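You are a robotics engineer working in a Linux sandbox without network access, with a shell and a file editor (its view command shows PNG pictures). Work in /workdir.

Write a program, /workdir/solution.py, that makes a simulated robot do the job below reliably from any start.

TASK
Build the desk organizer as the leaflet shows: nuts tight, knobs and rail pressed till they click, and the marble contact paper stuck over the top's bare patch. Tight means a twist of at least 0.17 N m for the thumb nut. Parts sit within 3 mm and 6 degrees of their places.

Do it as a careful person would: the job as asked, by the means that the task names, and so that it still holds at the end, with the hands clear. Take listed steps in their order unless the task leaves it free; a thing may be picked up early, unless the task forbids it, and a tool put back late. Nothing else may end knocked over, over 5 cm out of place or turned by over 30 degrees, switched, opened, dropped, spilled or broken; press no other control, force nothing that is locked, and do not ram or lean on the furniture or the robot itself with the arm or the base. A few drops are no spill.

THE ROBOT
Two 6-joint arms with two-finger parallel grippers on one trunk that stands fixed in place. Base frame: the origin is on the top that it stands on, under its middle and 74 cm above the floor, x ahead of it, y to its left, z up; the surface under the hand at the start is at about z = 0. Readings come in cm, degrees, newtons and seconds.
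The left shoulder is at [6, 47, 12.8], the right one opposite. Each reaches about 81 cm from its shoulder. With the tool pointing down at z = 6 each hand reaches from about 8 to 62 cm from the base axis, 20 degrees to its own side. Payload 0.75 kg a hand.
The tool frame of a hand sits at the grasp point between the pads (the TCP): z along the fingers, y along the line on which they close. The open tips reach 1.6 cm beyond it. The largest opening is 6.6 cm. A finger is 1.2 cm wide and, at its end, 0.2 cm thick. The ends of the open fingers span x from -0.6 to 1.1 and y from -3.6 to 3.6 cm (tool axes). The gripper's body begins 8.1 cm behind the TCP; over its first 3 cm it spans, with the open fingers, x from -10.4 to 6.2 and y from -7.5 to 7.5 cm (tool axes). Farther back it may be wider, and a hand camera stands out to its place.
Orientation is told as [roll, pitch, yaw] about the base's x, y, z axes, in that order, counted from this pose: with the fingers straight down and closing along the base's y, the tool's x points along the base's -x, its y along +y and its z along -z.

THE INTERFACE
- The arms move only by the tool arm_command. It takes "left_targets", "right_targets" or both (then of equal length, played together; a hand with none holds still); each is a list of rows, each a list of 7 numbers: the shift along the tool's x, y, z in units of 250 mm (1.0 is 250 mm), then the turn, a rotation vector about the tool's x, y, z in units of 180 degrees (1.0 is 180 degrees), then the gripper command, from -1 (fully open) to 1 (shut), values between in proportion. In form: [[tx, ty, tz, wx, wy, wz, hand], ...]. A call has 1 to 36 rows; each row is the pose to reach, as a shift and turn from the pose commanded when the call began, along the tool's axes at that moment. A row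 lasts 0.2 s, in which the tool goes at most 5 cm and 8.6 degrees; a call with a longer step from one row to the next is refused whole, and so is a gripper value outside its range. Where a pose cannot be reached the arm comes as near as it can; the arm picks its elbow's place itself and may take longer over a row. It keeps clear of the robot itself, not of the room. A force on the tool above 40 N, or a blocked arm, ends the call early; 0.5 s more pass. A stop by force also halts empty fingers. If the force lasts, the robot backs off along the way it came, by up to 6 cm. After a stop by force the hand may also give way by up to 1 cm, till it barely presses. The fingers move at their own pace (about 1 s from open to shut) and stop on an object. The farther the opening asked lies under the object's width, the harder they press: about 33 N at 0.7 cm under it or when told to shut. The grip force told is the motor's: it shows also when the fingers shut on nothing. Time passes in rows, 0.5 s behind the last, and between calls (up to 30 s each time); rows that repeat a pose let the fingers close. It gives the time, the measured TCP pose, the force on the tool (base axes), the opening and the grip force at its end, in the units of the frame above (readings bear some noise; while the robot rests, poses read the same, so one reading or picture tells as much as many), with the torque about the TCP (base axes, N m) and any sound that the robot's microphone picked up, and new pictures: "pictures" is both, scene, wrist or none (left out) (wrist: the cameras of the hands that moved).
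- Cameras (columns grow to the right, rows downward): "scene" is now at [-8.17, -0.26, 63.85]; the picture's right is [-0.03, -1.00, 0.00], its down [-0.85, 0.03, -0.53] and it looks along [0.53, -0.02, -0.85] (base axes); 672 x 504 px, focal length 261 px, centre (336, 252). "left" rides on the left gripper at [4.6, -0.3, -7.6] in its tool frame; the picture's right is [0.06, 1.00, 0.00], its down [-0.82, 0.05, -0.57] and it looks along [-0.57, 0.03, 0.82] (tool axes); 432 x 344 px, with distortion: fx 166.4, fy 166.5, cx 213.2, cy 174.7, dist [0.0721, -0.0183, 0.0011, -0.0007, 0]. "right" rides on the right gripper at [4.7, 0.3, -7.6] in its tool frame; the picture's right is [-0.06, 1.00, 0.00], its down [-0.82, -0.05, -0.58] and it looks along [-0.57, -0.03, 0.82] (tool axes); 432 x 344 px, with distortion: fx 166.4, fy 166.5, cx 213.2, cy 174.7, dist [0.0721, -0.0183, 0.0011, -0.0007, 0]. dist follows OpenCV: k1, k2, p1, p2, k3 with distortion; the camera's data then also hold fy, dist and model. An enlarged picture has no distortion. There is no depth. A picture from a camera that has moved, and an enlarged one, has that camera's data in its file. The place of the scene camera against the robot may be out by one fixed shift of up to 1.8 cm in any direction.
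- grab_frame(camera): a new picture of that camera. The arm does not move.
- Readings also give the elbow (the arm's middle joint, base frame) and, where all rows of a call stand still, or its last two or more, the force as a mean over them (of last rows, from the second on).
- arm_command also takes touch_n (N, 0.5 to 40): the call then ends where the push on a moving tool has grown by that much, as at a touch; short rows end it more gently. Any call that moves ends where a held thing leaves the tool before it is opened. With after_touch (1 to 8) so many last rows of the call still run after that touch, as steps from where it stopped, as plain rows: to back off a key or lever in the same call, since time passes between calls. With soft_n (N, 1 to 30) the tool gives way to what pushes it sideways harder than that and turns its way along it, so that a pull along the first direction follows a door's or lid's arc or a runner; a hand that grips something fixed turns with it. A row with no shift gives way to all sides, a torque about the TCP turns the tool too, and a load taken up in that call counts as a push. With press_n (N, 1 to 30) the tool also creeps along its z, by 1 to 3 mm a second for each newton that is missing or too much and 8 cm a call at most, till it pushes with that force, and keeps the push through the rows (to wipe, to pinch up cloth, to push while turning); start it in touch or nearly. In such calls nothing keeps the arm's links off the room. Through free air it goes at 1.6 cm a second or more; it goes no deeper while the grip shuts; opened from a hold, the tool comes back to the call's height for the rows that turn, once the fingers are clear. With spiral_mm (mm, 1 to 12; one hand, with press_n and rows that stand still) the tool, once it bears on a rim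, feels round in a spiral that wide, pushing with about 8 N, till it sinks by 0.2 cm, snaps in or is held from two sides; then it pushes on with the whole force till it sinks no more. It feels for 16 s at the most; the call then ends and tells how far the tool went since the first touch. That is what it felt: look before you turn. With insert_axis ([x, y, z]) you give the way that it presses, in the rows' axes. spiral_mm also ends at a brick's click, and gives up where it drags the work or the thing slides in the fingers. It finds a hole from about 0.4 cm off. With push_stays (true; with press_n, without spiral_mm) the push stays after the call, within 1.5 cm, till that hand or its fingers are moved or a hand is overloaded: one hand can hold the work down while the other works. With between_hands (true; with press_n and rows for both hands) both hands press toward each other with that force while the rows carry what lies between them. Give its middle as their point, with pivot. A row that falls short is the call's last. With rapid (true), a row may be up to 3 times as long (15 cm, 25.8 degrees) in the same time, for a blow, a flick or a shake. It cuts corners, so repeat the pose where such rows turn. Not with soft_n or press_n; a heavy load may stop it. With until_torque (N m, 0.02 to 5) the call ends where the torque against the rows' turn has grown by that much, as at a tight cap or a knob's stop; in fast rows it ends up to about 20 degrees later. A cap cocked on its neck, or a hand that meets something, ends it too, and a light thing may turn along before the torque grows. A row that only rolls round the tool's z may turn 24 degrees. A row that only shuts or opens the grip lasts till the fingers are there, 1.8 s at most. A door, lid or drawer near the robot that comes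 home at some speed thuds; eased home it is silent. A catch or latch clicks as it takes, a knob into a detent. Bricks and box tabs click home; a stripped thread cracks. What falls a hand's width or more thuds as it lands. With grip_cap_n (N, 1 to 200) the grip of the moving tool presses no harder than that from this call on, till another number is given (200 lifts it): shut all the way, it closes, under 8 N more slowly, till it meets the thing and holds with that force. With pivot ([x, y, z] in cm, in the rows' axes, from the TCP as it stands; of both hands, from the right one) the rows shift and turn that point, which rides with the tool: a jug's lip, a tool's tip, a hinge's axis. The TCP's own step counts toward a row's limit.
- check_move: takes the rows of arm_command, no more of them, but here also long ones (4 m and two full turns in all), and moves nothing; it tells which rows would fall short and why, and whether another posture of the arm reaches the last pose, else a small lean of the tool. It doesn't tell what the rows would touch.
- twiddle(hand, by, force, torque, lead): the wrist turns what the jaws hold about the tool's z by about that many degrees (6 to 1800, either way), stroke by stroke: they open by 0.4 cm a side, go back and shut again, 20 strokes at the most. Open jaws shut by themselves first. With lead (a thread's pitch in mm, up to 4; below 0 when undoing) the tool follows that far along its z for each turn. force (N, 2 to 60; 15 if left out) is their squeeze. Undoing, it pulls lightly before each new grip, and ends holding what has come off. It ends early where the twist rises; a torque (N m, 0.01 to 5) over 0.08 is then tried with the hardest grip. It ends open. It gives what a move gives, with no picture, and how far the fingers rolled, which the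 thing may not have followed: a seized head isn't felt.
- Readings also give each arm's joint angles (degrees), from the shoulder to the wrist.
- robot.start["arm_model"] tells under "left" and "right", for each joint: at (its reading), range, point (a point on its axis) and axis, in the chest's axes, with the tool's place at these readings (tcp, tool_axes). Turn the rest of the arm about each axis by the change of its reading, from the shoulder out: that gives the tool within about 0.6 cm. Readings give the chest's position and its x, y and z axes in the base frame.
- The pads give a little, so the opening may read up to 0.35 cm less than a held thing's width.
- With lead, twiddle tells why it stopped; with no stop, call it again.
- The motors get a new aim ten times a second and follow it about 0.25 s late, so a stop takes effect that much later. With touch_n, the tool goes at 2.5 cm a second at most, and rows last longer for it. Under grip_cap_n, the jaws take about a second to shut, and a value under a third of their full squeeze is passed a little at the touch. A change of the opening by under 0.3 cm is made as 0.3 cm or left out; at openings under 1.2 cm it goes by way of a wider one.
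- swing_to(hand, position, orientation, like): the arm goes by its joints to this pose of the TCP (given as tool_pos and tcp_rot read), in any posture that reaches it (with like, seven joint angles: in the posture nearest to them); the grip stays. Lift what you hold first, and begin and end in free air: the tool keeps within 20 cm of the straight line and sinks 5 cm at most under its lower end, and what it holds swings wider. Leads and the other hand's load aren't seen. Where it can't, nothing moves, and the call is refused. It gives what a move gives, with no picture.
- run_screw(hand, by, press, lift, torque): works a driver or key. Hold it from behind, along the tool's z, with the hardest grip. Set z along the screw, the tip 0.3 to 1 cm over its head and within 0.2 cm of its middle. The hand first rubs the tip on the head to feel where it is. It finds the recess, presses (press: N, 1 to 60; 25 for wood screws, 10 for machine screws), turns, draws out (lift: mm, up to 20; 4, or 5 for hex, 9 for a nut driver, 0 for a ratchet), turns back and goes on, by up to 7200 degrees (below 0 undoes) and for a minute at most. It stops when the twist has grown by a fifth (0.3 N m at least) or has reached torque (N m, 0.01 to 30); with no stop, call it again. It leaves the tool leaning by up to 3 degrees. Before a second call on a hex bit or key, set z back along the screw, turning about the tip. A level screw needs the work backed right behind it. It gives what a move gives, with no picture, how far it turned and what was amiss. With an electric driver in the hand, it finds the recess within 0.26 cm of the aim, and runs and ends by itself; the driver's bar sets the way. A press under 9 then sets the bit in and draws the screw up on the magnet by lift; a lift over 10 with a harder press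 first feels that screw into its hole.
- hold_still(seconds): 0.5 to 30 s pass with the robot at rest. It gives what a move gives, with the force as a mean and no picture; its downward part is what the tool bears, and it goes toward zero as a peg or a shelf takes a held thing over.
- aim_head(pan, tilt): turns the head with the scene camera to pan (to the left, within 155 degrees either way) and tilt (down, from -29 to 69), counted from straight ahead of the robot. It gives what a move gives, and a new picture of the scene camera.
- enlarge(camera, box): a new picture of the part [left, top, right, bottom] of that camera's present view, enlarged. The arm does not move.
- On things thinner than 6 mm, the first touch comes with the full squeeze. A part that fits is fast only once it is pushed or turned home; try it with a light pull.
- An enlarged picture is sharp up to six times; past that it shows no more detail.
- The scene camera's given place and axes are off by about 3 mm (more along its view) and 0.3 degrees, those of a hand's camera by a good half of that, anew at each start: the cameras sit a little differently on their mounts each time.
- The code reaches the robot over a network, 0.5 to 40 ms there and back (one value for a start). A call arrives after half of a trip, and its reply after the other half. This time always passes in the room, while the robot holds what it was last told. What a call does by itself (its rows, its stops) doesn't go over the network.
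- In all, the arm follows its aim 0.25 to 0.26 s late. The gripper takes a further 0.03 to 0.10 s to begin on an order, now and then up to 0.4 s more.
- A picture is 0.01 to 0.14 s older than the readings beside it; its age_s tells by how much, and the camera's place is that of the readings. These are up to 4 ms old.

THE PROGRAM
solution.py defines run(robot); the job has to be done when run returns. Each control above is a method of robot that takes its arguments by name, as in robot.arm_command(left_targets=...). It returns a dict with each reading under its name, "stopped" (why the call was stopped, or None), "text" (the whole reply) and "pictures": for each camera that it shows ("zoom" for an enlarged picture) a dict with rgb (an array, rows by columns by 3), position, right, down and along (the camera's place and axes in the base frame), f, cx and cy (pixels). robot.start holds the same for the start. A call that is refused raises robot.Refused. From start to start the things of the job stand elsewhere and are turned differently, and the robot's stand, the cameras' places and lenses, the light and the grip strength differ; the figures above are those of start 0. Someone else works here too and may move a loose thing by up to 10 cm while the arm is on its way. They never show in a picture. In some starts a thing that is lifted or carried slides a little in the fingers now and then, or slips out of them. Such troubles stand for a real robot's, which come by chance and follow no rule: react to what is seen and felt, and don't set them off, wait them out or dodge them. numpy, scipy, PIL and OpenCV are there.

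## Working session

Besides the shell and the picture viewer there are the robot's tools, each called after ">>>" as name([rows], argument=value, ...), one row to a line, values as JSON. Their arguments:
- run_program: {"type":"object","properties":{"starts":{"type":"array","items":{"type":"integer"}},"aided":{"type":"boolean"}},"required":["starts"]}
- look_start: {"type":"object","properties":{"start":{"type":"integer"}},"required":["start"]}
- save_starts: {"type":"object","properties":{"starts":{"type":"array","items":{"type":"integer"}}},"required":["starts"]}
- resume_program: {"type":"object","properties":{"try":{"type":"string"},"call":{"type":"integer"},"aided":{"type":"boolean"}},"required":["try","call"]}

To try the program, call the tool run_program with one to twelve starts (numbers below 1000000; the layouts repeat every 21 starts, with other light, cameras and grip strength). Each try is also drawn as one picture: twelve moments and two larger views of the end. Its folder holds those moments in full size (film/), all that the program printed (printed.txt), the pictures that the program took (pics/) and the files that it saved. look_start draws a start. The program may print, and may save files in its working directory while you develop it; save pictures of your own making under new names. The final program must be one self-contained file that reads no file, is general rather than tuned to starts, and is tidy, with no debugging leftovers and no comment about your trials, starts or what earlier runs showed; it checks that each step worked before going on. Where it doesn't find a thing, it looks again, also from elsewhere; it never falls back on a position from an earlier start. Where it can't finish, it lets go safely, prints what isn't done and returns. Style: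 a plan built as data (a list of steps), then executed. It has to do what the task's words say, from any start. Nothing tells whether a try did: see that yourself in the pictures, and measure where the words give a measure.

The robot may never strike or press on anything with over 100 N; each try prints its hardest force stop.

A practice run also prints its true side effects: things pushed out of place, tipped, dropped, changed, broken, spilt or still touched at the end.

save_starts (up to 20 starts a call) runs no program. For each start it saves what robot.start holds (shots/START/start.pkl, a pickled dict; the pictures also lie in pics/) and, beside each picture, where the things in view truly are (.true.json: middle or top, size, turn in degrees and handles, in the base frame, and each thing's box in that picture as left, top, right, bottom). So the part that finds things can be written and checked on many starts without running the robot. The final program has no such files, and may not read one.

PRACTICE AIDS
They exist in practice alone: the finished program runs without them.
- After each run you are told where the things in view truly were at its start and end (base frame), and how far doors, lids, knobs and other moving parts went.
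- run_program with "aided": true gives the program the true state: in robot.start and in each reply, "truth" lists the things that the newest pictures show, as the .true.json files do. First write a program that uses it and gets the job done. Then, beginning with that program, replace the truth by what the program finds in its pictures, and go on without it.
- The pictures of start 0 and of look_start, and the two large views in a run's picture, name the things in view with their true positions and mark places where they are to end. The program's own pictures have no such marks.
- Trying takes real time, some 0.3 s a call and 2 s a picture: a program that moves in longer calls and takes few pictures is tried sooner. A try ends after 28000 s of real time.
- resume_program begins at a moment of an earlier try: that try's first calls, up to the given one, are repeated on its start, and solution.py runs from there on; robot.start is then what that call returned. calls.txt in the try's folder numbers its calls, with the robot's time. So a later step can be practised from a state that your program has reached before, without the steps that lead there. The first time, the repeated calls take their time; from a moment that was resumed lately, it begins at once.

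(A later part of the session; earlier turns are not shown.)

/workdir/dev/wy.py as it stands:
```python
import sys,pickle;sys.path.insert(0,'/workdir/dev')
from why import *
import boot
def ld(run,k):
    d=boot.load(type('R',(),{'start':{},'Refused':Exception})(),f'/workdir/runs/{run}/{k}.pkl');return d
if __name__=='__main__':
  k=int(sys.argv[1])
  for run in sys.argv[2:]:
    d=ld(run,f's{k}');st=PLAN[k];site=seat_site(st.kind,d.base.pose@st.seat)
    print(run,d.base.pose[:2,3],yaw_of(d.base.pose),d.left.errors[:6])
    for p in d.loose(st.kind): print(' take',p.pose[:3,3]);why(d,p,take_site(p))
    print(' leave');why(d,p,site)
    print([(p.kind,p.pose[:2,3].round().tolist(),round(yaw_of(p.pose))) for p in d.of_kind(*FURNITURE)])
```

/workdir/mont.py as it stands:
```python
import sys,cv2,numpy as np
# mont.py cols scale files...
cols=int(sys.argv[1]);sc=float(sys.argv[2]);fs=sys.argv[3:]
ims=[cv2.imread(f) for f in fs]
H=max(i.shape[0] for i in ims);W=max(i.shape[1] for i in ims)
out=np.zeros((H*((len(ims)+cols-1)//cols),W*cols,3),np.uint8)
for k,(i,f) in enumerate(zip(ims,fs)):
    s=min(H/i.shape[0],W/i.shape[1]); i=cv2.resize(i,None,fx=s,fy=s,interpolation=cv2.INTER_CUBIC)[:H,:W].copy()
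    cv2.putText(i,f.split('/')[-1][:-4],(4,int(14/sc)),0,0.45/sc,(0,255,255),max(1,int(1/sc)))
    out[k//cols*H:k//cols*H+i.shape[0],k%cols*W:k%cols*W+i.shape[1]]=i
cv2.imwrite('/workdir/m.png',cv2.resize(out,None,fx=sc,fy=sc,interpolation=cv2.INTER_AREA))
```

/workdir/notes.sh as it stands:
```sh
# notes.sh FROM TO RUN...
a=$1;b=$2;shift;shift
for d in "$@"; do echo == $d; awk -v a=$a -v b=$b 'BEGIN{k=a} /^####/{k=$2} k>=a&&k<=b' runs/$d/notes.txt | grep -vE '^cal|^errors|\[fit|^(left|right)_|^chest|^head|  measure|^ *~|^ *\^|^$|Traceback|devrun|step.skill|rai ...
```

View /workdir/m.png

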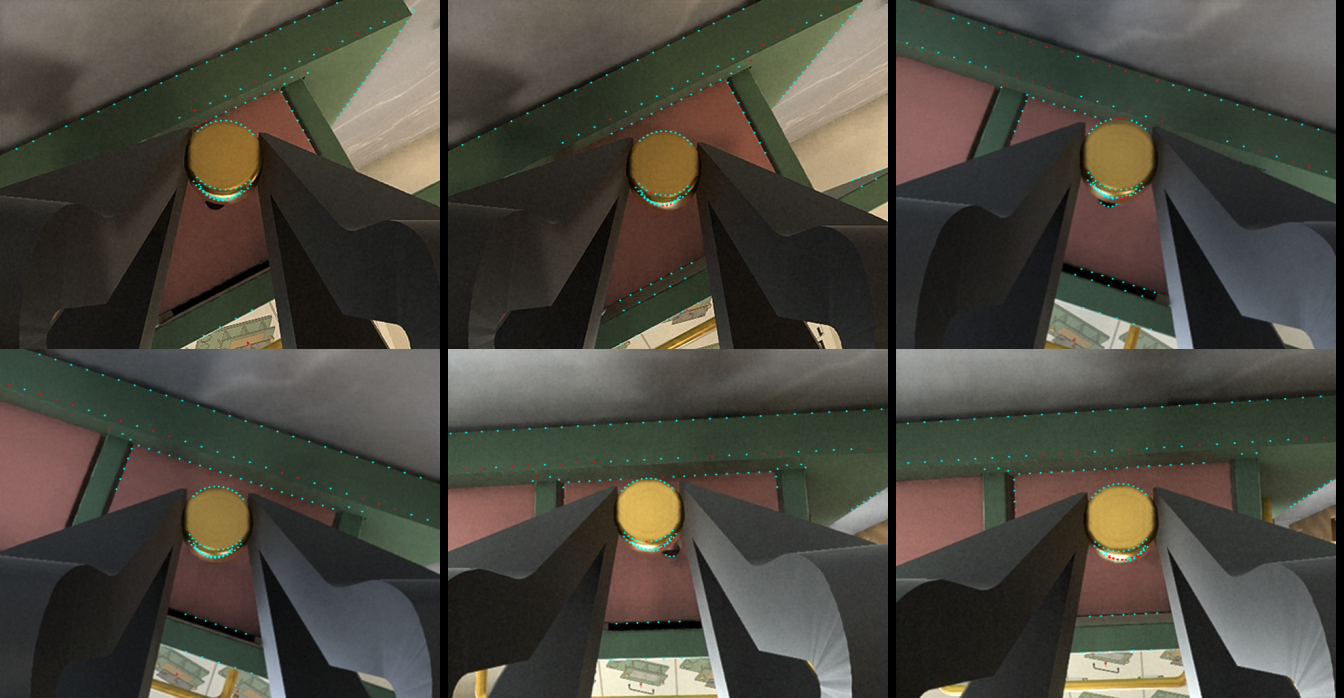

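```bash
cd /workdir; ls runs/052_start10/snap | head -4; f=""; for r in 10 16 3 5; do f="$f $(ls runs/052_start$r/snap/*.{jpg,png} 2>/dev/null | head -1)"; done; python3 mont.py 2 1 $f; sed -n 263,270p runs/052_start10/calls.txt | cut -c1-200; cat dev/boot.py
```

```text
149_fail.pkl
149_fail.png
168_fail.pkl
168_fail.png
263 380.5 s enlarge
264 382.2 s arm_command
265 383.1 s arm_command
266 384.0 s arm_command
267 385.1 s arm_command
268 386.4 s arm_command
269 388.7 s arm_command
270 388.7 s enlarge
import sys,pickle,os,time,traceback
sys.path.insert(0,'/workdir/dev')
from util import *
import e_shop
START=int(os.getcwd().split('start')[-1].split('_')[0]) if 'start' in os.getcwd() else -1
KIND={'organizer base':'base','short upright':'upright','back panel':'back','top panel':'top','little drawer':'drawer','tall cup':'tall cup','short cup':'short cup','marble contact paper':'paper','thumb nut':'nut','drawer knob':'knob','brass rail':'rail'}
class Proxy:
    def __init__(s,robot,n=0):
        s.r=robot;s.start=robot.start;s.Refused=robot.Refused;s.n=n;s.truth='truth' in robot.start;s.f=open('log.txt','a');s.t=0
    def __getattr__(s,name):
        def call(**k):
            brief={a:(len(b) if 'targets' in a else np.round(b,1).tolist() if isinstance(b,list) else b) for a,b in k.items()}
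            try: r=getattr(s.r,name)(**k)
            except s.Refused as e:
                s.f.write(f'   REFUSED {name} {brief} {e}\n');s.f.flush();raise
            s.n+=1;s.last=r;s.t=r.get('time_s',s.t)
            if r.get('truth'): s.truth=r['truth']
            extra=[l for l in r['text'].splitlines() if not l.startswith(('left_','right_','chest','head pan','time_s')) and 'pics/' not in l] if name!='enlarge' else ''
            s.f.write(f"{s.n} t{s.t} {name} {brief} {r['stopped'] or ''} {' | '.join(extra)[:400]}\n");s.f.flush()
            return r
        return call
def from_truth(desk,truth):
    for t in truth:
        k=KIND.get(t['name'])
        if not k: continue
        x,y,z=t['centre'];yaw=t['yaw'];foot=t['foot_top_z'][0]
        P=flat_pose(x,y,yaw,z if k in('upright','back','top','paper') else 4.85 if k=='drawer' else foot)
        if k=='rail' and t['tilt']>45: P=flat_pose(x,y,yaw)@STANCES['rail'][0]
        if k=='top': desk.parts.append(Part('rack',flat_pose(x,y,yaw)));P=P@turn(EX,90)
        if k=='paper': desk.parts.append(Part('stand',P@shift(0,1.75,-6)))
        desk.parts.append(Part(k,P))
        if k=='base': desk.base=desk.parts[-1]
def save(desk,name):
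    r=desk.robot
    for o in (desk,*desk.arms): o.robot=None
    pickle.dump((r.n,desk),open(name+'.pkl','wb'))
    for o in (desk,*desk.arms): o.robot=r
    print('saved',name,'call',r.n,'t',r.t)
def load(robot,fn):
    n,desk=pickle.load(open(fn,'rb'));r=Proxy(robot,n)
    desk.left.partner,desk.right.partner=desk.right,desk.left
    if not hasattr(desk,'greys'): desk.greys={'scene':[],'left':[],'right':[]}
    for a in desk.arms:
        if a.hold is not None:
            for hs in HOLDS.values():
                for h in hs:
                    if np.allclose(h.tool,a.hold.tool) and h.width==a.hold.width: a.hold=h
    for o in (desk,*desk.arms): o.robot=r
    return desk
def boot(robot,cached=True):
    robot=Proxy(robot);desk=Desk(robot)
    for a in desk.arms: a.swing(Arm.REST)
    desk.scene=robot.aim_head(pan=0,tilt=55)['pictures']['scene']
    from_truth(desk,robot.truth)
    fn=f'/workdir/cache/cal{START}.pkl'
    if cached and os.path.exists(fn):
        desk.left.errors,desk.right.errors,desk.scene_errors=pickle.load(open(fn,'rb'))
        for a in desk.arms: a.tool=a.tool_at(a.q)
    else:
        keep=[p.pose.copy() for p in desk.parts]
        desk.calibrate()
        print('base',desk.base.pose[:2,3],yaw_of(desk.base.pose),'true',keep[0][:2,3],yaw_of(keep[0]))
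        for p,k in zip(desk.parts[1:],keep[1:]): p.pose=k
        pickle.dump((desk.left.errors,desk.right.errors,desk.scene_errors),open(fn,'wb'))
    return desk
def truth(desk,*kinds,rel=True):
    tr=desk.robot.grab_frame(camera='scene')['truth']
    B=[t for t in tr if t['name']=='organizer base'];B=flat_pose(*B[0]['centre'][:2],B[0]['yaw']) if B and rel else np.eye(4)
    for t in tr:
        if KIND.get(t['name'],'-') in kinds: print('  TRUE',KIND[t['name']],np.round(apply(inv(B),t['centre']),2),'yaw',round(wrap(t['yaw']-yaw_of(B))),'tilt',t['tilt'],t['foot_top_z'])
COUNT=[0]
def show(ss,x):
    os.makedirs('fits',exist_ok=True)
    vs=[]
    for s in ss:
        if not any(s.view is v for v in vs): vs.append(s.view)
    for v in vs:
        COUNT[0]+=1;cv2.imwrite(f'fits/{COUNT[0]:03d}.jpg',label(draw([s for s in ss if s.view is v],x,1.5 if v.size[0]<500 else 1),str(COUNT[0])))
e_shop.SHOW=show
def record(desk,views,doubts):
    os.makedirs('rec',exist_ok=True);r=desk.robot
    for o in (desk,*desk.arms): o.robot=None
    keep=desk.scene,desk.lenses;desk.scene=desk.lenses=None
    for v in views: v._log=None
    pickle.dump((desk,views,doubts),open(f'rec/{COUNT[0]+1:03d}.pkl','wb'))
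    desk.scene,desk.lenses=keep
    for o in (desk,*desk.arms): o.robot=r
    note('  [fit %d call %d]'%(COUNT[0]+1,r.n))
e_shop.RECORD=record
import builtins
def quiet(*words):
    with open('notes.txt','a') as f: print(*(np.round(w,2) if isinstance(w,(np.ndarray,float)) else w for w in words),file=f)
if START>=0:
    for m in list(sys.modules.values()):
        if getattr(m,'note',None) is e_shop.note and m is not e_shop: m.note=quiet
    e_shop.note=note=quiet
def snap(desk,pts,eyes,name,border=2):
    os.makedirs('snap',exist_ok=True)
    for e in eyes:
        v=desk.look(pts,e,border);COUNT[0]+=1
        cv2.imwrite(f'snap/{COUNT[0]:03d}_{name}.png',v.rgb[...,::-1]);pickle.dump(v,open(f'snap/{COUNT[0]:03d}_{name}.pkl','wb'))
def show_truth(desk,*kinds,rel=True):
    import io,contextlib
    b=io.StringIO()
    if not desk.robot.truth: return
    with contextlib.redirect_stdout(b): truth(desk,*kinds,rel=rel)
    note(b.getvalue().rstrip())
```

View /workdir/m.png

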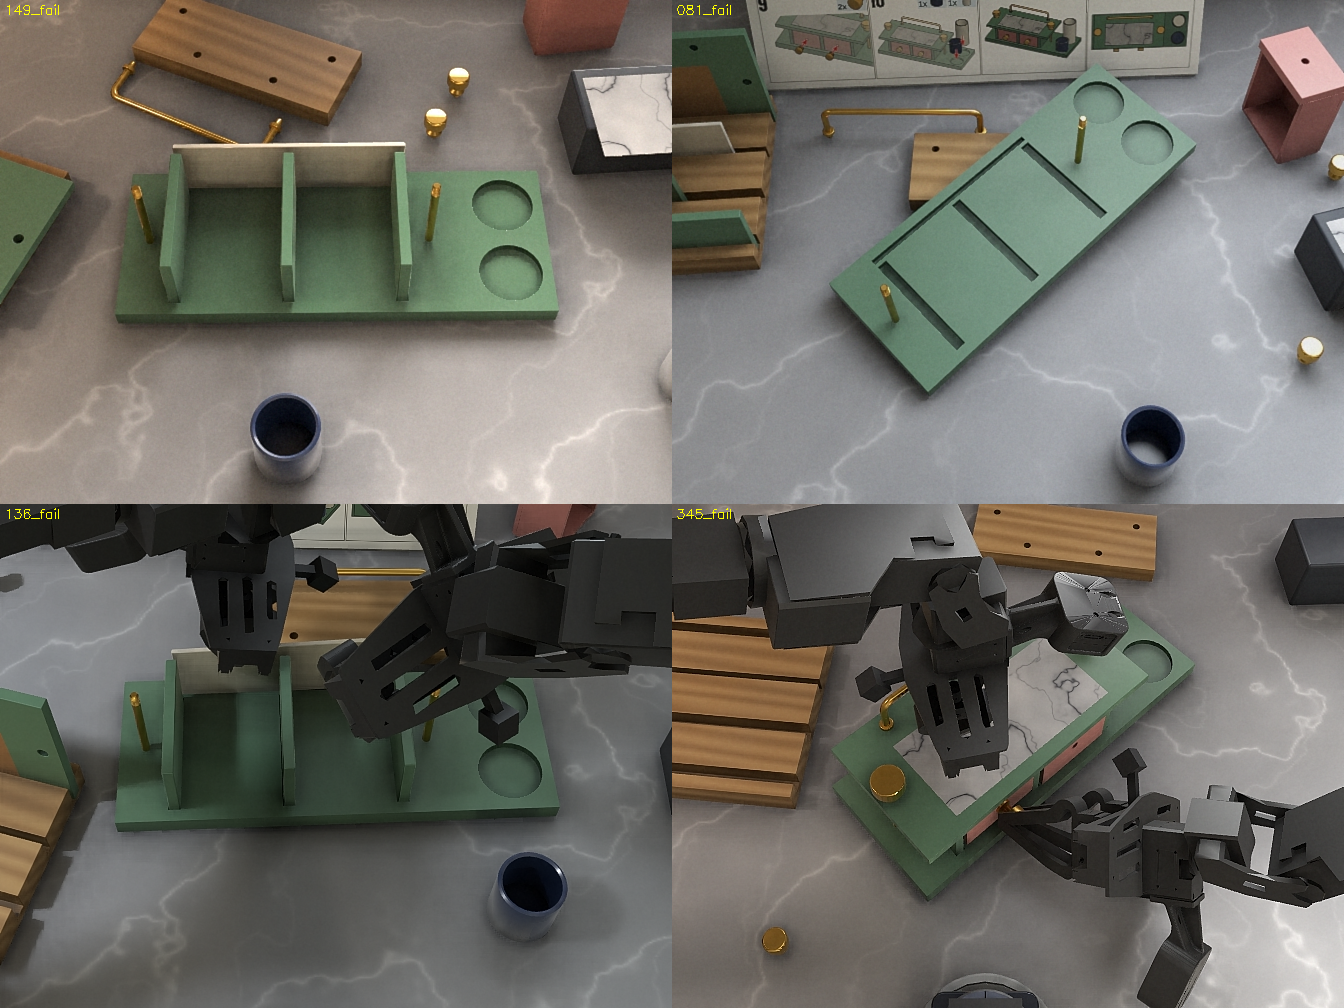

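```bash
cd /workdir; grep -E "block" runs/052_start16/notes.txt | cut -c1-170 | head -20; grep -h "tried block" runs/052_*/notes.txt runs/049_*/notes.txt| sed 's/.*\[(/(/' | tr '\n' ' ' | sed "s/'block', //g" | cut -c1-1500; echo; sh notes.sh 14 14 052_start5 | head -32; sh notes.sh 15 15 052_start0 | head -50
```

```text
  measure block 0.86 [243] [ 0.16 -0.38  0.01  0.   -0.01 -2.72]
  measure block 0.62 [243] [ 0.16 -0.38  0.    0.   -0.01 -2.69]
  tried block 0.69 [34.65  0.79  2.  ] [('block', 0.86), ('block', 0.62)]
(0.97), (0.87)] (0.93), (0.74)] (0.99), (0.88)] (0.87), (0.75)] (0.86), (0.62)] (0.98), (0.8)] (0.89), (0.73)] (0.98), (0.8)] (0.93), (0.76)] (0.89), (0.68)] (0.97), (0.8)] (0.94), (0.79)] (0.98), (0.89)] (0.93), (0.79)] (0.93), (0.57)] (0.88), (0.61)] (0.99), (0.81)] (0.97), (0.8)] (0.92), (0.76)] (0.98), (0.77)] (0.96), (0.77)] (0.99), (0.89)] (0.98), (0.76)] (0.98), (0.83)] 

== 052_start5
#### 14 press the left knob in call 912 t 1269.2 real 2127 cpu 259
leg knob True right 3.29 1.0 [53.98 8.24 137.4 33.73 70.15 -149.84] [78.96 15.09 135.69 -.55 -30.11 -126.07] []
 gripped knob 1.62 [-.07 .01 .2 -.3 -.1 .02]
 seen [.11 -.13 1.4 -.23 .16 -.1]
 lined [-.15 .2 -.04 .48 .44 -.34]
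 seen [-.15 .23 .89 .62 .6 -.43]
 lined [.07 .26 -.27 .49 -.06 -.47]
reach top left .0 [69.73 26.19 79.93 1.58 75.79 -6.93] []
 seen [-.1 .24 .72 .7 4.1 -.43]
 lined [-.03 -.05 .03 .53 1.34 -.64]
 feel [-.04 .01 .57]
 feel [-.01 -.09 .5]
 felt [-.01 -.09 .5]
 press 6 [15.39 -3.08 3.93] [-1.3, -2.2, -3.7] 
 press 10 [15.53 -2.99 4.12] [-3.8, -5.7, -6.1] 
 press 14 [15.58 -2.95 4.14] [-5.3, -2.2, -8.2] 
 press 17 [15.71 -2.93 4.23] [-6.1, -5.9, -6.5] 
 press 20 [15.74 -2.9 4.24] [-6.2, -6.2, -10.1] 
 press 24 [15.75 -2.88 4.25] [-8.5, -8.7, -7.3] 
 press 28 [15.79 -2.85 4.26] [-9.2, -8.0, -4.7] 
 press 33 [15.82 -2.81 4.28] [-11.0, -8.5, -7.3] 
 seen [-.16 .14 .14 1.29 4.02 -2.32]
d_arm.Trouble: the knob did not click
 TRUE knob [-25.71 -1.21 1.3] yaw 105 tilt 0 [.0, 2.6]
 TRUE knob [-7.27 -5.83 4.3] yaw 1 tilt 88 [3.1, 5.5]
park knob [25.35 -53.34] [21.5 -34.5]
leg knob True left 2.45 .71 [106.88 14.13 122.58 -38.91 65.8 133.75] [44.01 44.15 73.28 63.94 53.66 64.64] []
 gripped knob 1.61 [-.02 -.01 .17 -.15 -.07 .3]
 job.hover(PEG + .25, angle=1.0)
 self.look(doubt, border)
d_arm.Trouble: the knob or its seat is not to be seen
== 052_start0
#### 15 press the right knob in call 984 t 1325.7 real 2282 cpu 185
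 tried knob .47 [52.31 29.16 2.] [('knob', .94), ('nut', .38)]
leg knob True left 3.9 2.46 [3.19 42.52 75.35 43.75 78.75 63.56] [85.32 42.45 71.55 -46.31 81.11 114.86] []
 gripped knob 1.62 [-.01 -.06 .05 . .19 -.06]
 seen [.03 .24 1.59 -.26 1.22 .33]
 lined [-.09 -.13 . -.22 .52 .18]
 seen [-.14 -.14 .76 -.32 .76 .21]
 lined [.05 -.02 .01 -.05 .27 .12]
reach top right .0 [60.76 39.35 56. 4.97 83.67 14.53] []
 seen [-.02 -.1 .97 -.22 .37 .05]
 lined [.07 -.07 -.04 -.19 -.23 .11]
 feel [.02 -.11 .39]
 felt [.02 -.11 .39]
 press 6 [23.35 -2.07 4.86] [-3.2, -12.3, .7] 
 press 10 [23.36 -2.06 4.85] [-5.3, -10.4, -.7] 
 press 14 [23.37 -2.03 4.81] [-7.5, -14.3, -.8] 
 press 17 [23.41 -2.04 4.81] [-8.9, -6.4, -1.9] 
 press 20 [23.43 -2.04 4.86] [-10.2, -6.0, -.1] 
 press 24 [23.46 -2.01 4.78] [-11.0, -13.5, -.4] 
 press 28 [23.54 -1.96 4.8] [-11.9, -7.4, -1.0] 
 press 33 [23.57 -1.91 4.74] [-16.7, -5.2, -1.5] 
 seen [-.3 -.08 .28 -1.73 -4.55 -.41]
d_arm.Trouble: the knob did not click
 TRUE knob [.85 -6.09 4.1] yaw -11 tilt 103 [2.6, 5.6]
 TRUE knob [-7.49 -5.66 4.] yaw -1 tilt 90 [2.9, 5.0]
 seen [.6 -.21 2.35 -.46 .31 .16]
 lined [.03 -.02 .05 -.22 -.09 .22]
 seen [-.26 .06 .57 -.56 -.54 .26]
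 lined [-.05 -.02 .04 .19 -.03 -.07]
reach top right .09 [60.31 38.53 57.49 5.23 83.01 73.94] []
 seen [. .07 .9 -.65 -. .01]
 lined [. .04 .01 -.39 -. .42]
 feel [-.01 .02 .9]
 feel [-.11 -. .24]
 felt [-.11 -. .24]
 press 6 [23.84 -1.97 4.9] [-3.7, .2, -2.2] 
 press 10 [24.06 -1.92 4.97] [-4.8, -8.8, -2.0] 
 press 14 [24.19 -1.81 4.96] [-7.3, -4.2, -2.3] heard: snap
 seen [-.03 .08 -.11 -.49 -2.11 .05]
 sits knob [.3 . .3] .93
 TRUE knob [.78 -5.55 4.] yaw 1 tilt 90 [2.7, 5.2]
 TRUE knob [-7.49 -5.66 4.] yaw -1 tilt 90 [2.9, 5.0]
```

```bash
cd /workdir; sh notes.sh 11 11 052_start2 | head -24; awk '/^#### 11/,0' runs/052_start2/notes.txt | grep -B1 -E "measure rail" | sed 's/  */ /g' | tr -d '\n' | sed 's/--/\n/g' | cut -c1-150 | head -20; cd /tmp; python3 /workdir/dev/wy.py 13 052_start18 2>&1 | cut -c1-400
```

```text
== 052_start2
#### 11 press the rail in call 714 t 937.8 real 1701 cpu 148
 job = Fitting(desk, kind, desk.seated("top", TOP_SEAT), inv(TOP_SEAT) @ seat)
 self.part, self.stop = fetch(desk, kind, site)
d_arm.Trouble: no rail is in sight and within reach
 TRUE rail [-10.55 14.32 .4] yaw -138 tilt 95 [-.3, 1.2]
 tried rail .54 [16.74 34.06 2.] [('rail', .86), ('rail', .86)]
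leg rail True left .81 .11 [58.97 -12.51 142.86 -7.49 60.63 -21.21] [62.47 39.79 53.17 -7.64 97.46 -30.47] []
 tried rail .58 [17.74 31.35 2.] [('rail', .47), ('rail', .47)]
 tried rail .48 [18.12 29.06 2.] [('rail', .75), ('rail', .78)]
 tried rail .47 [20.42 40.15 2.] [('rail', .4), ('rail', .47)]
 tried rail .46 [18.5 26.76 2.] [('rail', .6), ('rail', .21)]
 tried rail .43 [24.62 38.62 2.] [('rail', .52), ('rail', .33)]
 tried rail .39 [17.36 39. 2.] [('rail', .1), ('rail', .07), ('rail', .09)]
 self.part, self.stop = fetch(desk, kind, site)
 pick(desk, part, take)
d_arm.Trouble: the rail is not where it was
 TRUE rail [-10.55 14.32 .4] yaw -138 tilt 95 [-.3, 1.2]
leg rail True left 1.09 .11 [53.49 -21.84 150.5 11.02 35.87 -38.63] [55.73 19.96 86.1 9.6 59.4 -40.53] []
 tried rail .61 [17.73 30.23 2.] [('rail', .5), ('rail', .5)]
 tried rail .48 [17.35 32.51 2.] [('rail', .39), ('rail', .23)]
 tried rail .45 [21.15 33.27 2.] [('rail', .9), ('rail', .9), ('rail', .18), ('rail', .19), ('rail', .15), ('rail', .21)]
 self.part, self.stop = fetch(desk, kind, site)
 pick(desk, part, take)
 [fit 245 call 719] measure rail 0.97 [132] [-0.04 0.01 -0. -0. 0. 0.7 ]
 [fit 255 call 736] measure rail 0.1 [220] [ 0.25 -0.02 0. -0. -0. 0.75] [fit 256 call 737] measure rail 0.86 [142] [-0.05 -0.73 0. 0. -0. 1.09] [fit 
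 [fit 258 call 740] measure rail 0.59 [126, 60] [ 0.63 -1.02 -0. 0. 0. -0. ] [fit 260 call 743] measure rail 0.13 [0, 219] [-0.15 0.08 0. 0. -0. -2.07
 [fit 266 call 747] measure rail 0.75 [134, 100] [-0.85 -0.43 0. 0. -0. -1.81] [fit 268 call 747] measure rail 0.78 [130, 107] [-0.75 -0.31 0. -0. -0.
 [fit 270 call 749] measure rail 0.4 [74, 101] [ 0.16 -0.08 -0.01 0. 0. -1.85] [fit 272 call 749] measure rail 0.47 [77, 79] [ 0.02 0. -0.01 0. 0. 1.0
 [fit 274 call 751] measure rail 0.6 [134, 151] [-1. 0.11 0. -0. -0. -4.95] [fit 276 call 751] measure rail 0.21 [135, 177] [-0.37 -0.08 -0. 0. 0. -4.
 [fit 278 call 753] measure rail 0.52 [87, 0] [-0.2 -0.02 -0. -0. -0. 4.33] [fit 280 call 753] measure rail 0.33 [86, 0] [-0.12 -0.04 -0. -0. -0. 5.62
 [fit 282 call 755] measure rail 0.1 [80, 88] [-0.19 -0.13 0. -0. 0. 5.69] [fit 284 call 755] measure rail 0.07 [70, 94] [-0.24 -0.01 -0. -0. -0. 5.52
 [fit 295 call 763] measure rail 0.69 [166] [ 0.37 -0.88 0. 0. 0. -0.01]
 [fit 297 call 767] measure rail 0.38 [113, 127] [ 0.43 -1.06 0. -0. -0. -0.18] [fit 299 call 770] measure rail 0.11 [0, 220] [-0.06 0.1 0. 0. 0. -1.9
 [fit 305 call 774] measure rail 0.39 [78, 38] [ 0.12 0.42 -0. 0. 0. -6.78] [fit 307 call 774] measure rail 0.23 [88, 91] [-0.35 -0.4 -0. 0. 0. -2.31]
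 [fit 309 call 776] measure rail 0.9 [78, 43] [ 0.22 -0.27 -0.01 0. 0. -1.98] [fit 311 call 776] measure rail 0.9 [78, 43] [ 0.22 -0.27 -0.01 0. 0. -1
 [fit 328 call 784] measure rail 0.85 [143] [-0.07 -0.01 0. 0. -0. 0.47]
 [fit 330 call 788] measure rail 0.44 [127, 88] [-0.14 -0.55 0. -0. -0. 0.12] [fit 332 call 791] measure rail 0.14 [0, 220] [ 0.15 0.05 0. 0. -0. 0.27
 [fit 338 call 795] measure rail 0.37 [67, 189] [-0.31 -0.33 -0. 0. -0. -5.1 ] [fit 340 call 795] measure rail 0.29 [66, 187] [-0.25 -0.3 -0. 0. -0. -
 [fit 346 call 797] measure rail 0.27 [66, 182] [ 0.22 -0.6 -0. 0. 0. 6.1 ] [fit 348 call 797] measure rail 0.25 [71, 144] [ 0.58 -0.12 0. -0. -0. 0.0
 [fit 356 call 799] measure rail 0.49 [119, 97] [-0.56 -0.4 0. -0. -0. 1.18] [fit 358 call 799] measure rail 0.48 [111, 104] [-0.47 -0.73 0. 0. -0. 1.
 [fit 360 call 801] measure rail 0.77 [72, 142] [-0.3 -0.34 -0. -0. -0. -5.06] [fit 362 call 801] measure rail 0.77 [71, 142] [-0.23 -0.5 -0. -0. -0. 
 [fit 364 call 803] measure rail 0.74 [72, 142] [-0.24 -0.3 0. -0. -0. -1.76] [fit 366 call 803] measure rail 0.72 [72, 142] [-0.17 -0.86 0. -0. -0. -
 [fit 375 call 811] measure rail 0.84 [142] [-0.21 -0.8 0. 0. -0. -0.16]
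052_start18 [30.136  0.584] -76.62423137227601 [ 0.853  0.169  0.175 -4.357  1.262  0.347]
 take [ 54.397 -36.863   4.844]
Traceback (most recent call last):
  File "/workdir/dev/wy.py", line 11, in <module>
    for p in d.loose(st.kind): print(' take',p.pose[:3,3]);why(d,p,take_site(p))
                                                           ~~~^^^^^^^^^^^^^^^^^^
  File "/workdir/dev/why.py", line 12, in why
    bad=[(o.kind[:3] if o else 'FIX') for o,v in desk.clearances(arm,[q],hold.opening,None,[part],False).items() if v<.1]
          ^^^^^^
AttributeError: 'str' object has no attribute 'kind'. Did you mean: 'find'?
```

```bash
cd /workdir; sed -i "s/o.kind\[:3\] if o else 'FIX'/getattr(o,'kind',str(o))[:3]/" dev/why.py; for r in runs/052_*; do awk '/^#### 14/,/^#### 16/' $r/notes.txt | grep -E "leg knob|felt|feel|snap|TRUE knob.* 4\.|FAILED" | sed 's/  */ /g;s/\[ /[/g;s/ \]/]/g;s/\b0\./\./g;s/leg knob \(True\|False\) \([lr]\)[a-z]* \([0-9.]*\) \([0-9.]*\) \[[^]]*\]/\n\2 \4/;s/Traceback.*//;s/press \([0-9]*\) \[[^]]*\]/P\1/;s/heard: snap//;s/TRUE knob.*//;s/felt.*//' | tr -d '\n' | sed 's/\([lr] [0-9.]* \[\)/\n\1/g' | sed 's/fee\nl/feel/g' | cut -c1-200; done | head -c 3500; echo; f=$(ls runs/052_start5/snap/*.png | sed -n 2,5p); awk '/^#### 14/,0' runs/052_start5/notes.txt | grep -A12 "gripped knob 1.61" | head -14 | cut -c1-120;  python3 mont.py 2 1 $f
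```

```text
l 2.46 [85.46 42.92 74.82 -41.24 98.57 95.63] [] feel [. -.08 .33]  P20 [-10.1, -6.6, .0]  
l 2.46 [85.32 42.45 71.55 -46.31 81.11 114.86] [] feel [.02 -.11 .39] FAILED    feel [-.01 .02 .9] feel [-.11 -. .24]  P14 [-7.3, -4.2, -2.3]   

l 2.46 [87.41 44.14 69.65 -34.64 101.09 118.21] [] feel [-.13 .01 .37]  P14 [-5.6, -8.6, 3.4]  
l .71 [88.63 49.65 63.21 -50.4 90.13 -40.08] [] feel [.17 .05 .54] feel [.06 -.13 .5]  P14 [-5.3, 8.4, .2]   

r 2.64 [88.51 56.42 46.16 -38.95 101.36 81.39] [] feel [-.1 .05 .69] feel [.17 -.01 .26]  P17 [-8.9, -5.6, -.5]  
r .2 [89.67 -12.79 148.34 -17.52 26.46 50.04] []
r 2.46 [90.45 20.69 112.11 -58.08 53.89 142.9] [] feel [.02 .18 .53] feel [.03 -.05 .19]  P17 [-8.5, 2.6, .3]   

l 2.46 [88.05 47.83 62.38 -37.8 101.27 114.98] [] feel [.04 -.04 .53] feel [.03 -.08 .24]  P17 [-7.1, .2, 1.9]   
r .71 [86.45 23.23 113.01 -73.19 53.56 -75.74] [] feel [-.11 .01 .42]  P20 [-7.2, -6.7, -8.0]   

r 1.0 [79.58 11.9 139.53 9.13 -31.05 -132.13] [] feel [-.24 -.13 .62] feel [.09 .03 .26]  P33 [-11.0, -4.3, -13.2]  
r .71 [90.03 11.99 133.37 -85.7 45.18 -66.89] [] feel [-.04 -.08 .39]  P28 [-7.5, -8.9, -8.5]   

r 1.0 [78.96 15.09 135.69 -.55 -30.11 -126.07] [] feel [-.04 .01 .57] feel [-.01 -.09 .5] FAILED  
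l .71 [44.01 44.15 73.28 63.94 53.66 64.64] []FAILED FAILED  FAILED  FAILED FAILED  FAILED  

l .71 [96.76 16.49 126.14 -64.66 60.93 -59.81] [] feel [-.08 .09 .37]  P17 [-8.4, -1.8, -4.5]  
l 1.0 [91.53 13.9 137.35 -121.21 38.51 27.95] [] feel [-.1 -.03 .52] feel [.02 -.12 .31]  P17 [-8.2, 3.1, -6.4]   

  gripped knob 1.61 [-0.02 -0.01  0.17 -0.15 -0.07  0.3 ]
  [fit 357 call 1011]
  measure base 0.86 [32, 39, 59, 31, 3, 0] [-0.39  0.14  0.03  0.   -0.01 -0.21]
  measure top 0.86 [32, 39, 59, 31, 3, 0] [ 0.    0.08  0.02  0.12 -0.27  0.07]
  measure drawer 0.0 [40, 0, 0] [0. 0. 0. 0. 0. 0.]
  measure knob 0.86 [107, 0, 38] [-0.09  0.01  0.26 -0.06 -2.61  0.05]
  [fit 360 call 1011]
  measure base 0.9 [32, 39, 51, 33, 6, 0] [ 0.23 -0.16  0.01  0.   -0.    0.05]
  measure top 0.9 [32, 39, 51, 33, 6, 0] [-0.02 -0.08  0.04  0.05 -0.41 -0.09]
  measure drawer 0.0 [52, 0, 0] [0. 0. 0. 0. 0. 0.]
  measure knob 0.94 [99, 0, 54] [ 0.1   0.   -0.27  0.08 -0.43 -0.06]
  [fit 363 call 1011]
  measure base 0.92 [31, 39, 54, 32, 6, 0] [-0.11  0.1   0.02  0.   -0.   -0.04]
```

View /workdir/m.png

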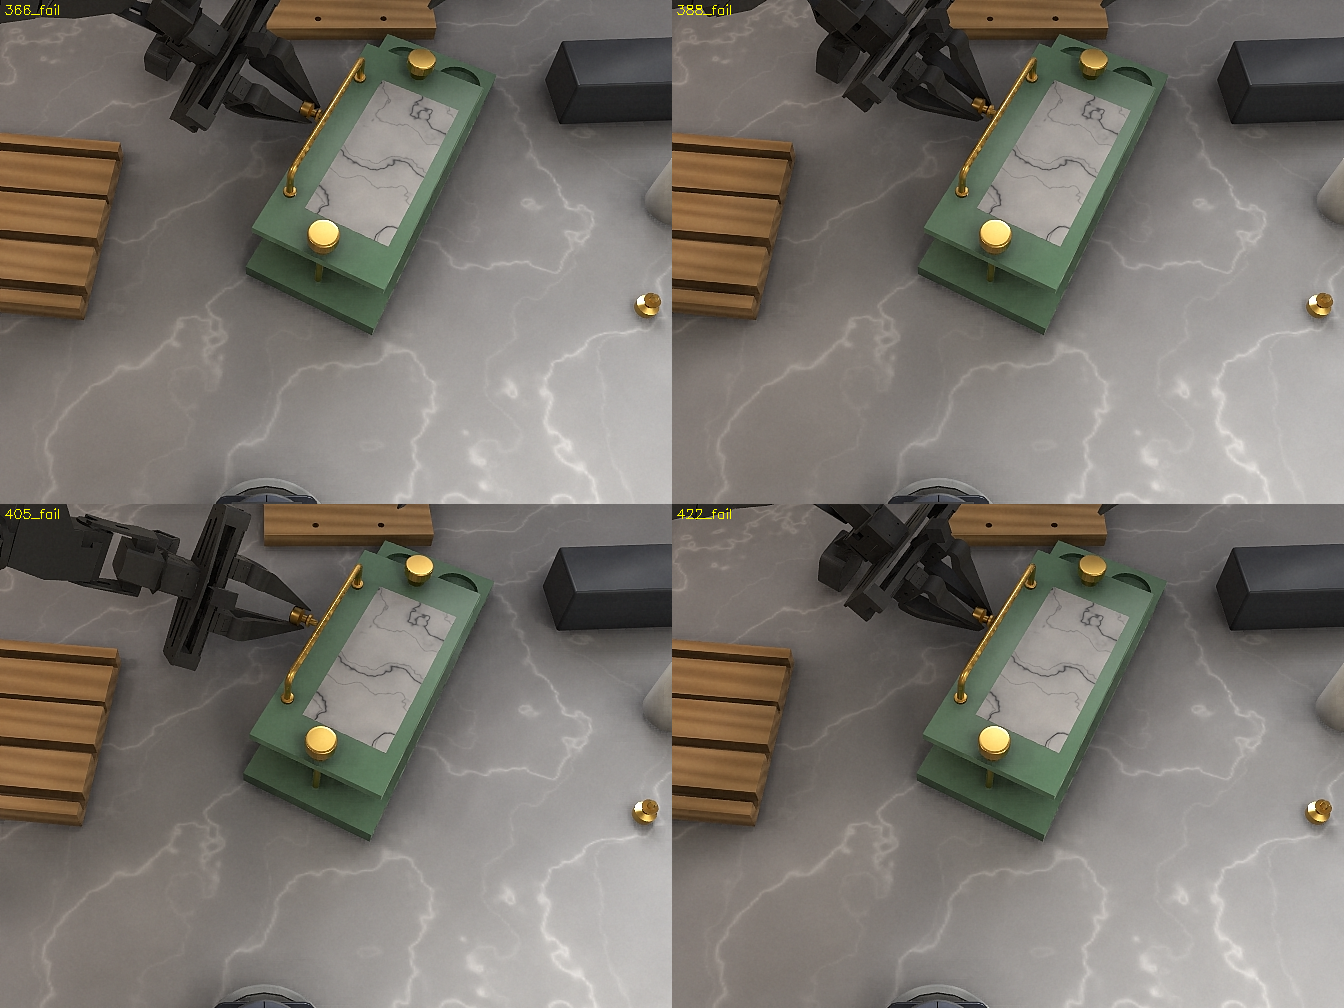

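```bash
cd /workdir; wc -l src/*.py; ls dev | head -80; df -h . | tail -1; ls runs | tail -15
```

```text
   198 src/a_geom.py
   276 src/b_vision.py
   206 src/c_parts.py
   282 src/d_arm.py
   400 src/e_shop.py
   174 src/e_survey.py
   235 src/f_plan.py
   225 src/g_skills.py
   501 src/h_steps.py
  2497 total
__pycache__
boot.py
cal1.pkl
cal1.py
cal2.py
cal2b.py
cal3.pkl
cal3.py
col.py
col2.py
col3.py
crop.py
devrun.py
dims.py
dims2.py
ed.py
fake.py
fall.sh
fing.py
fing2.py
h.py
k.py
map.py
ov.py
pole.py
rep.py
st.py
sv.py
svall.sh
t.py
util.py
v1.py
why.py
wy.py
/dev/vda        252G   21G   61G  26% /
049_start8
050_start0
051_start0
052_start0
052_start1
052_start10
052_start15
052_start16
052_start17
052_start18
052_start2
052_start3
052_start4
052_start5
052_start9
```

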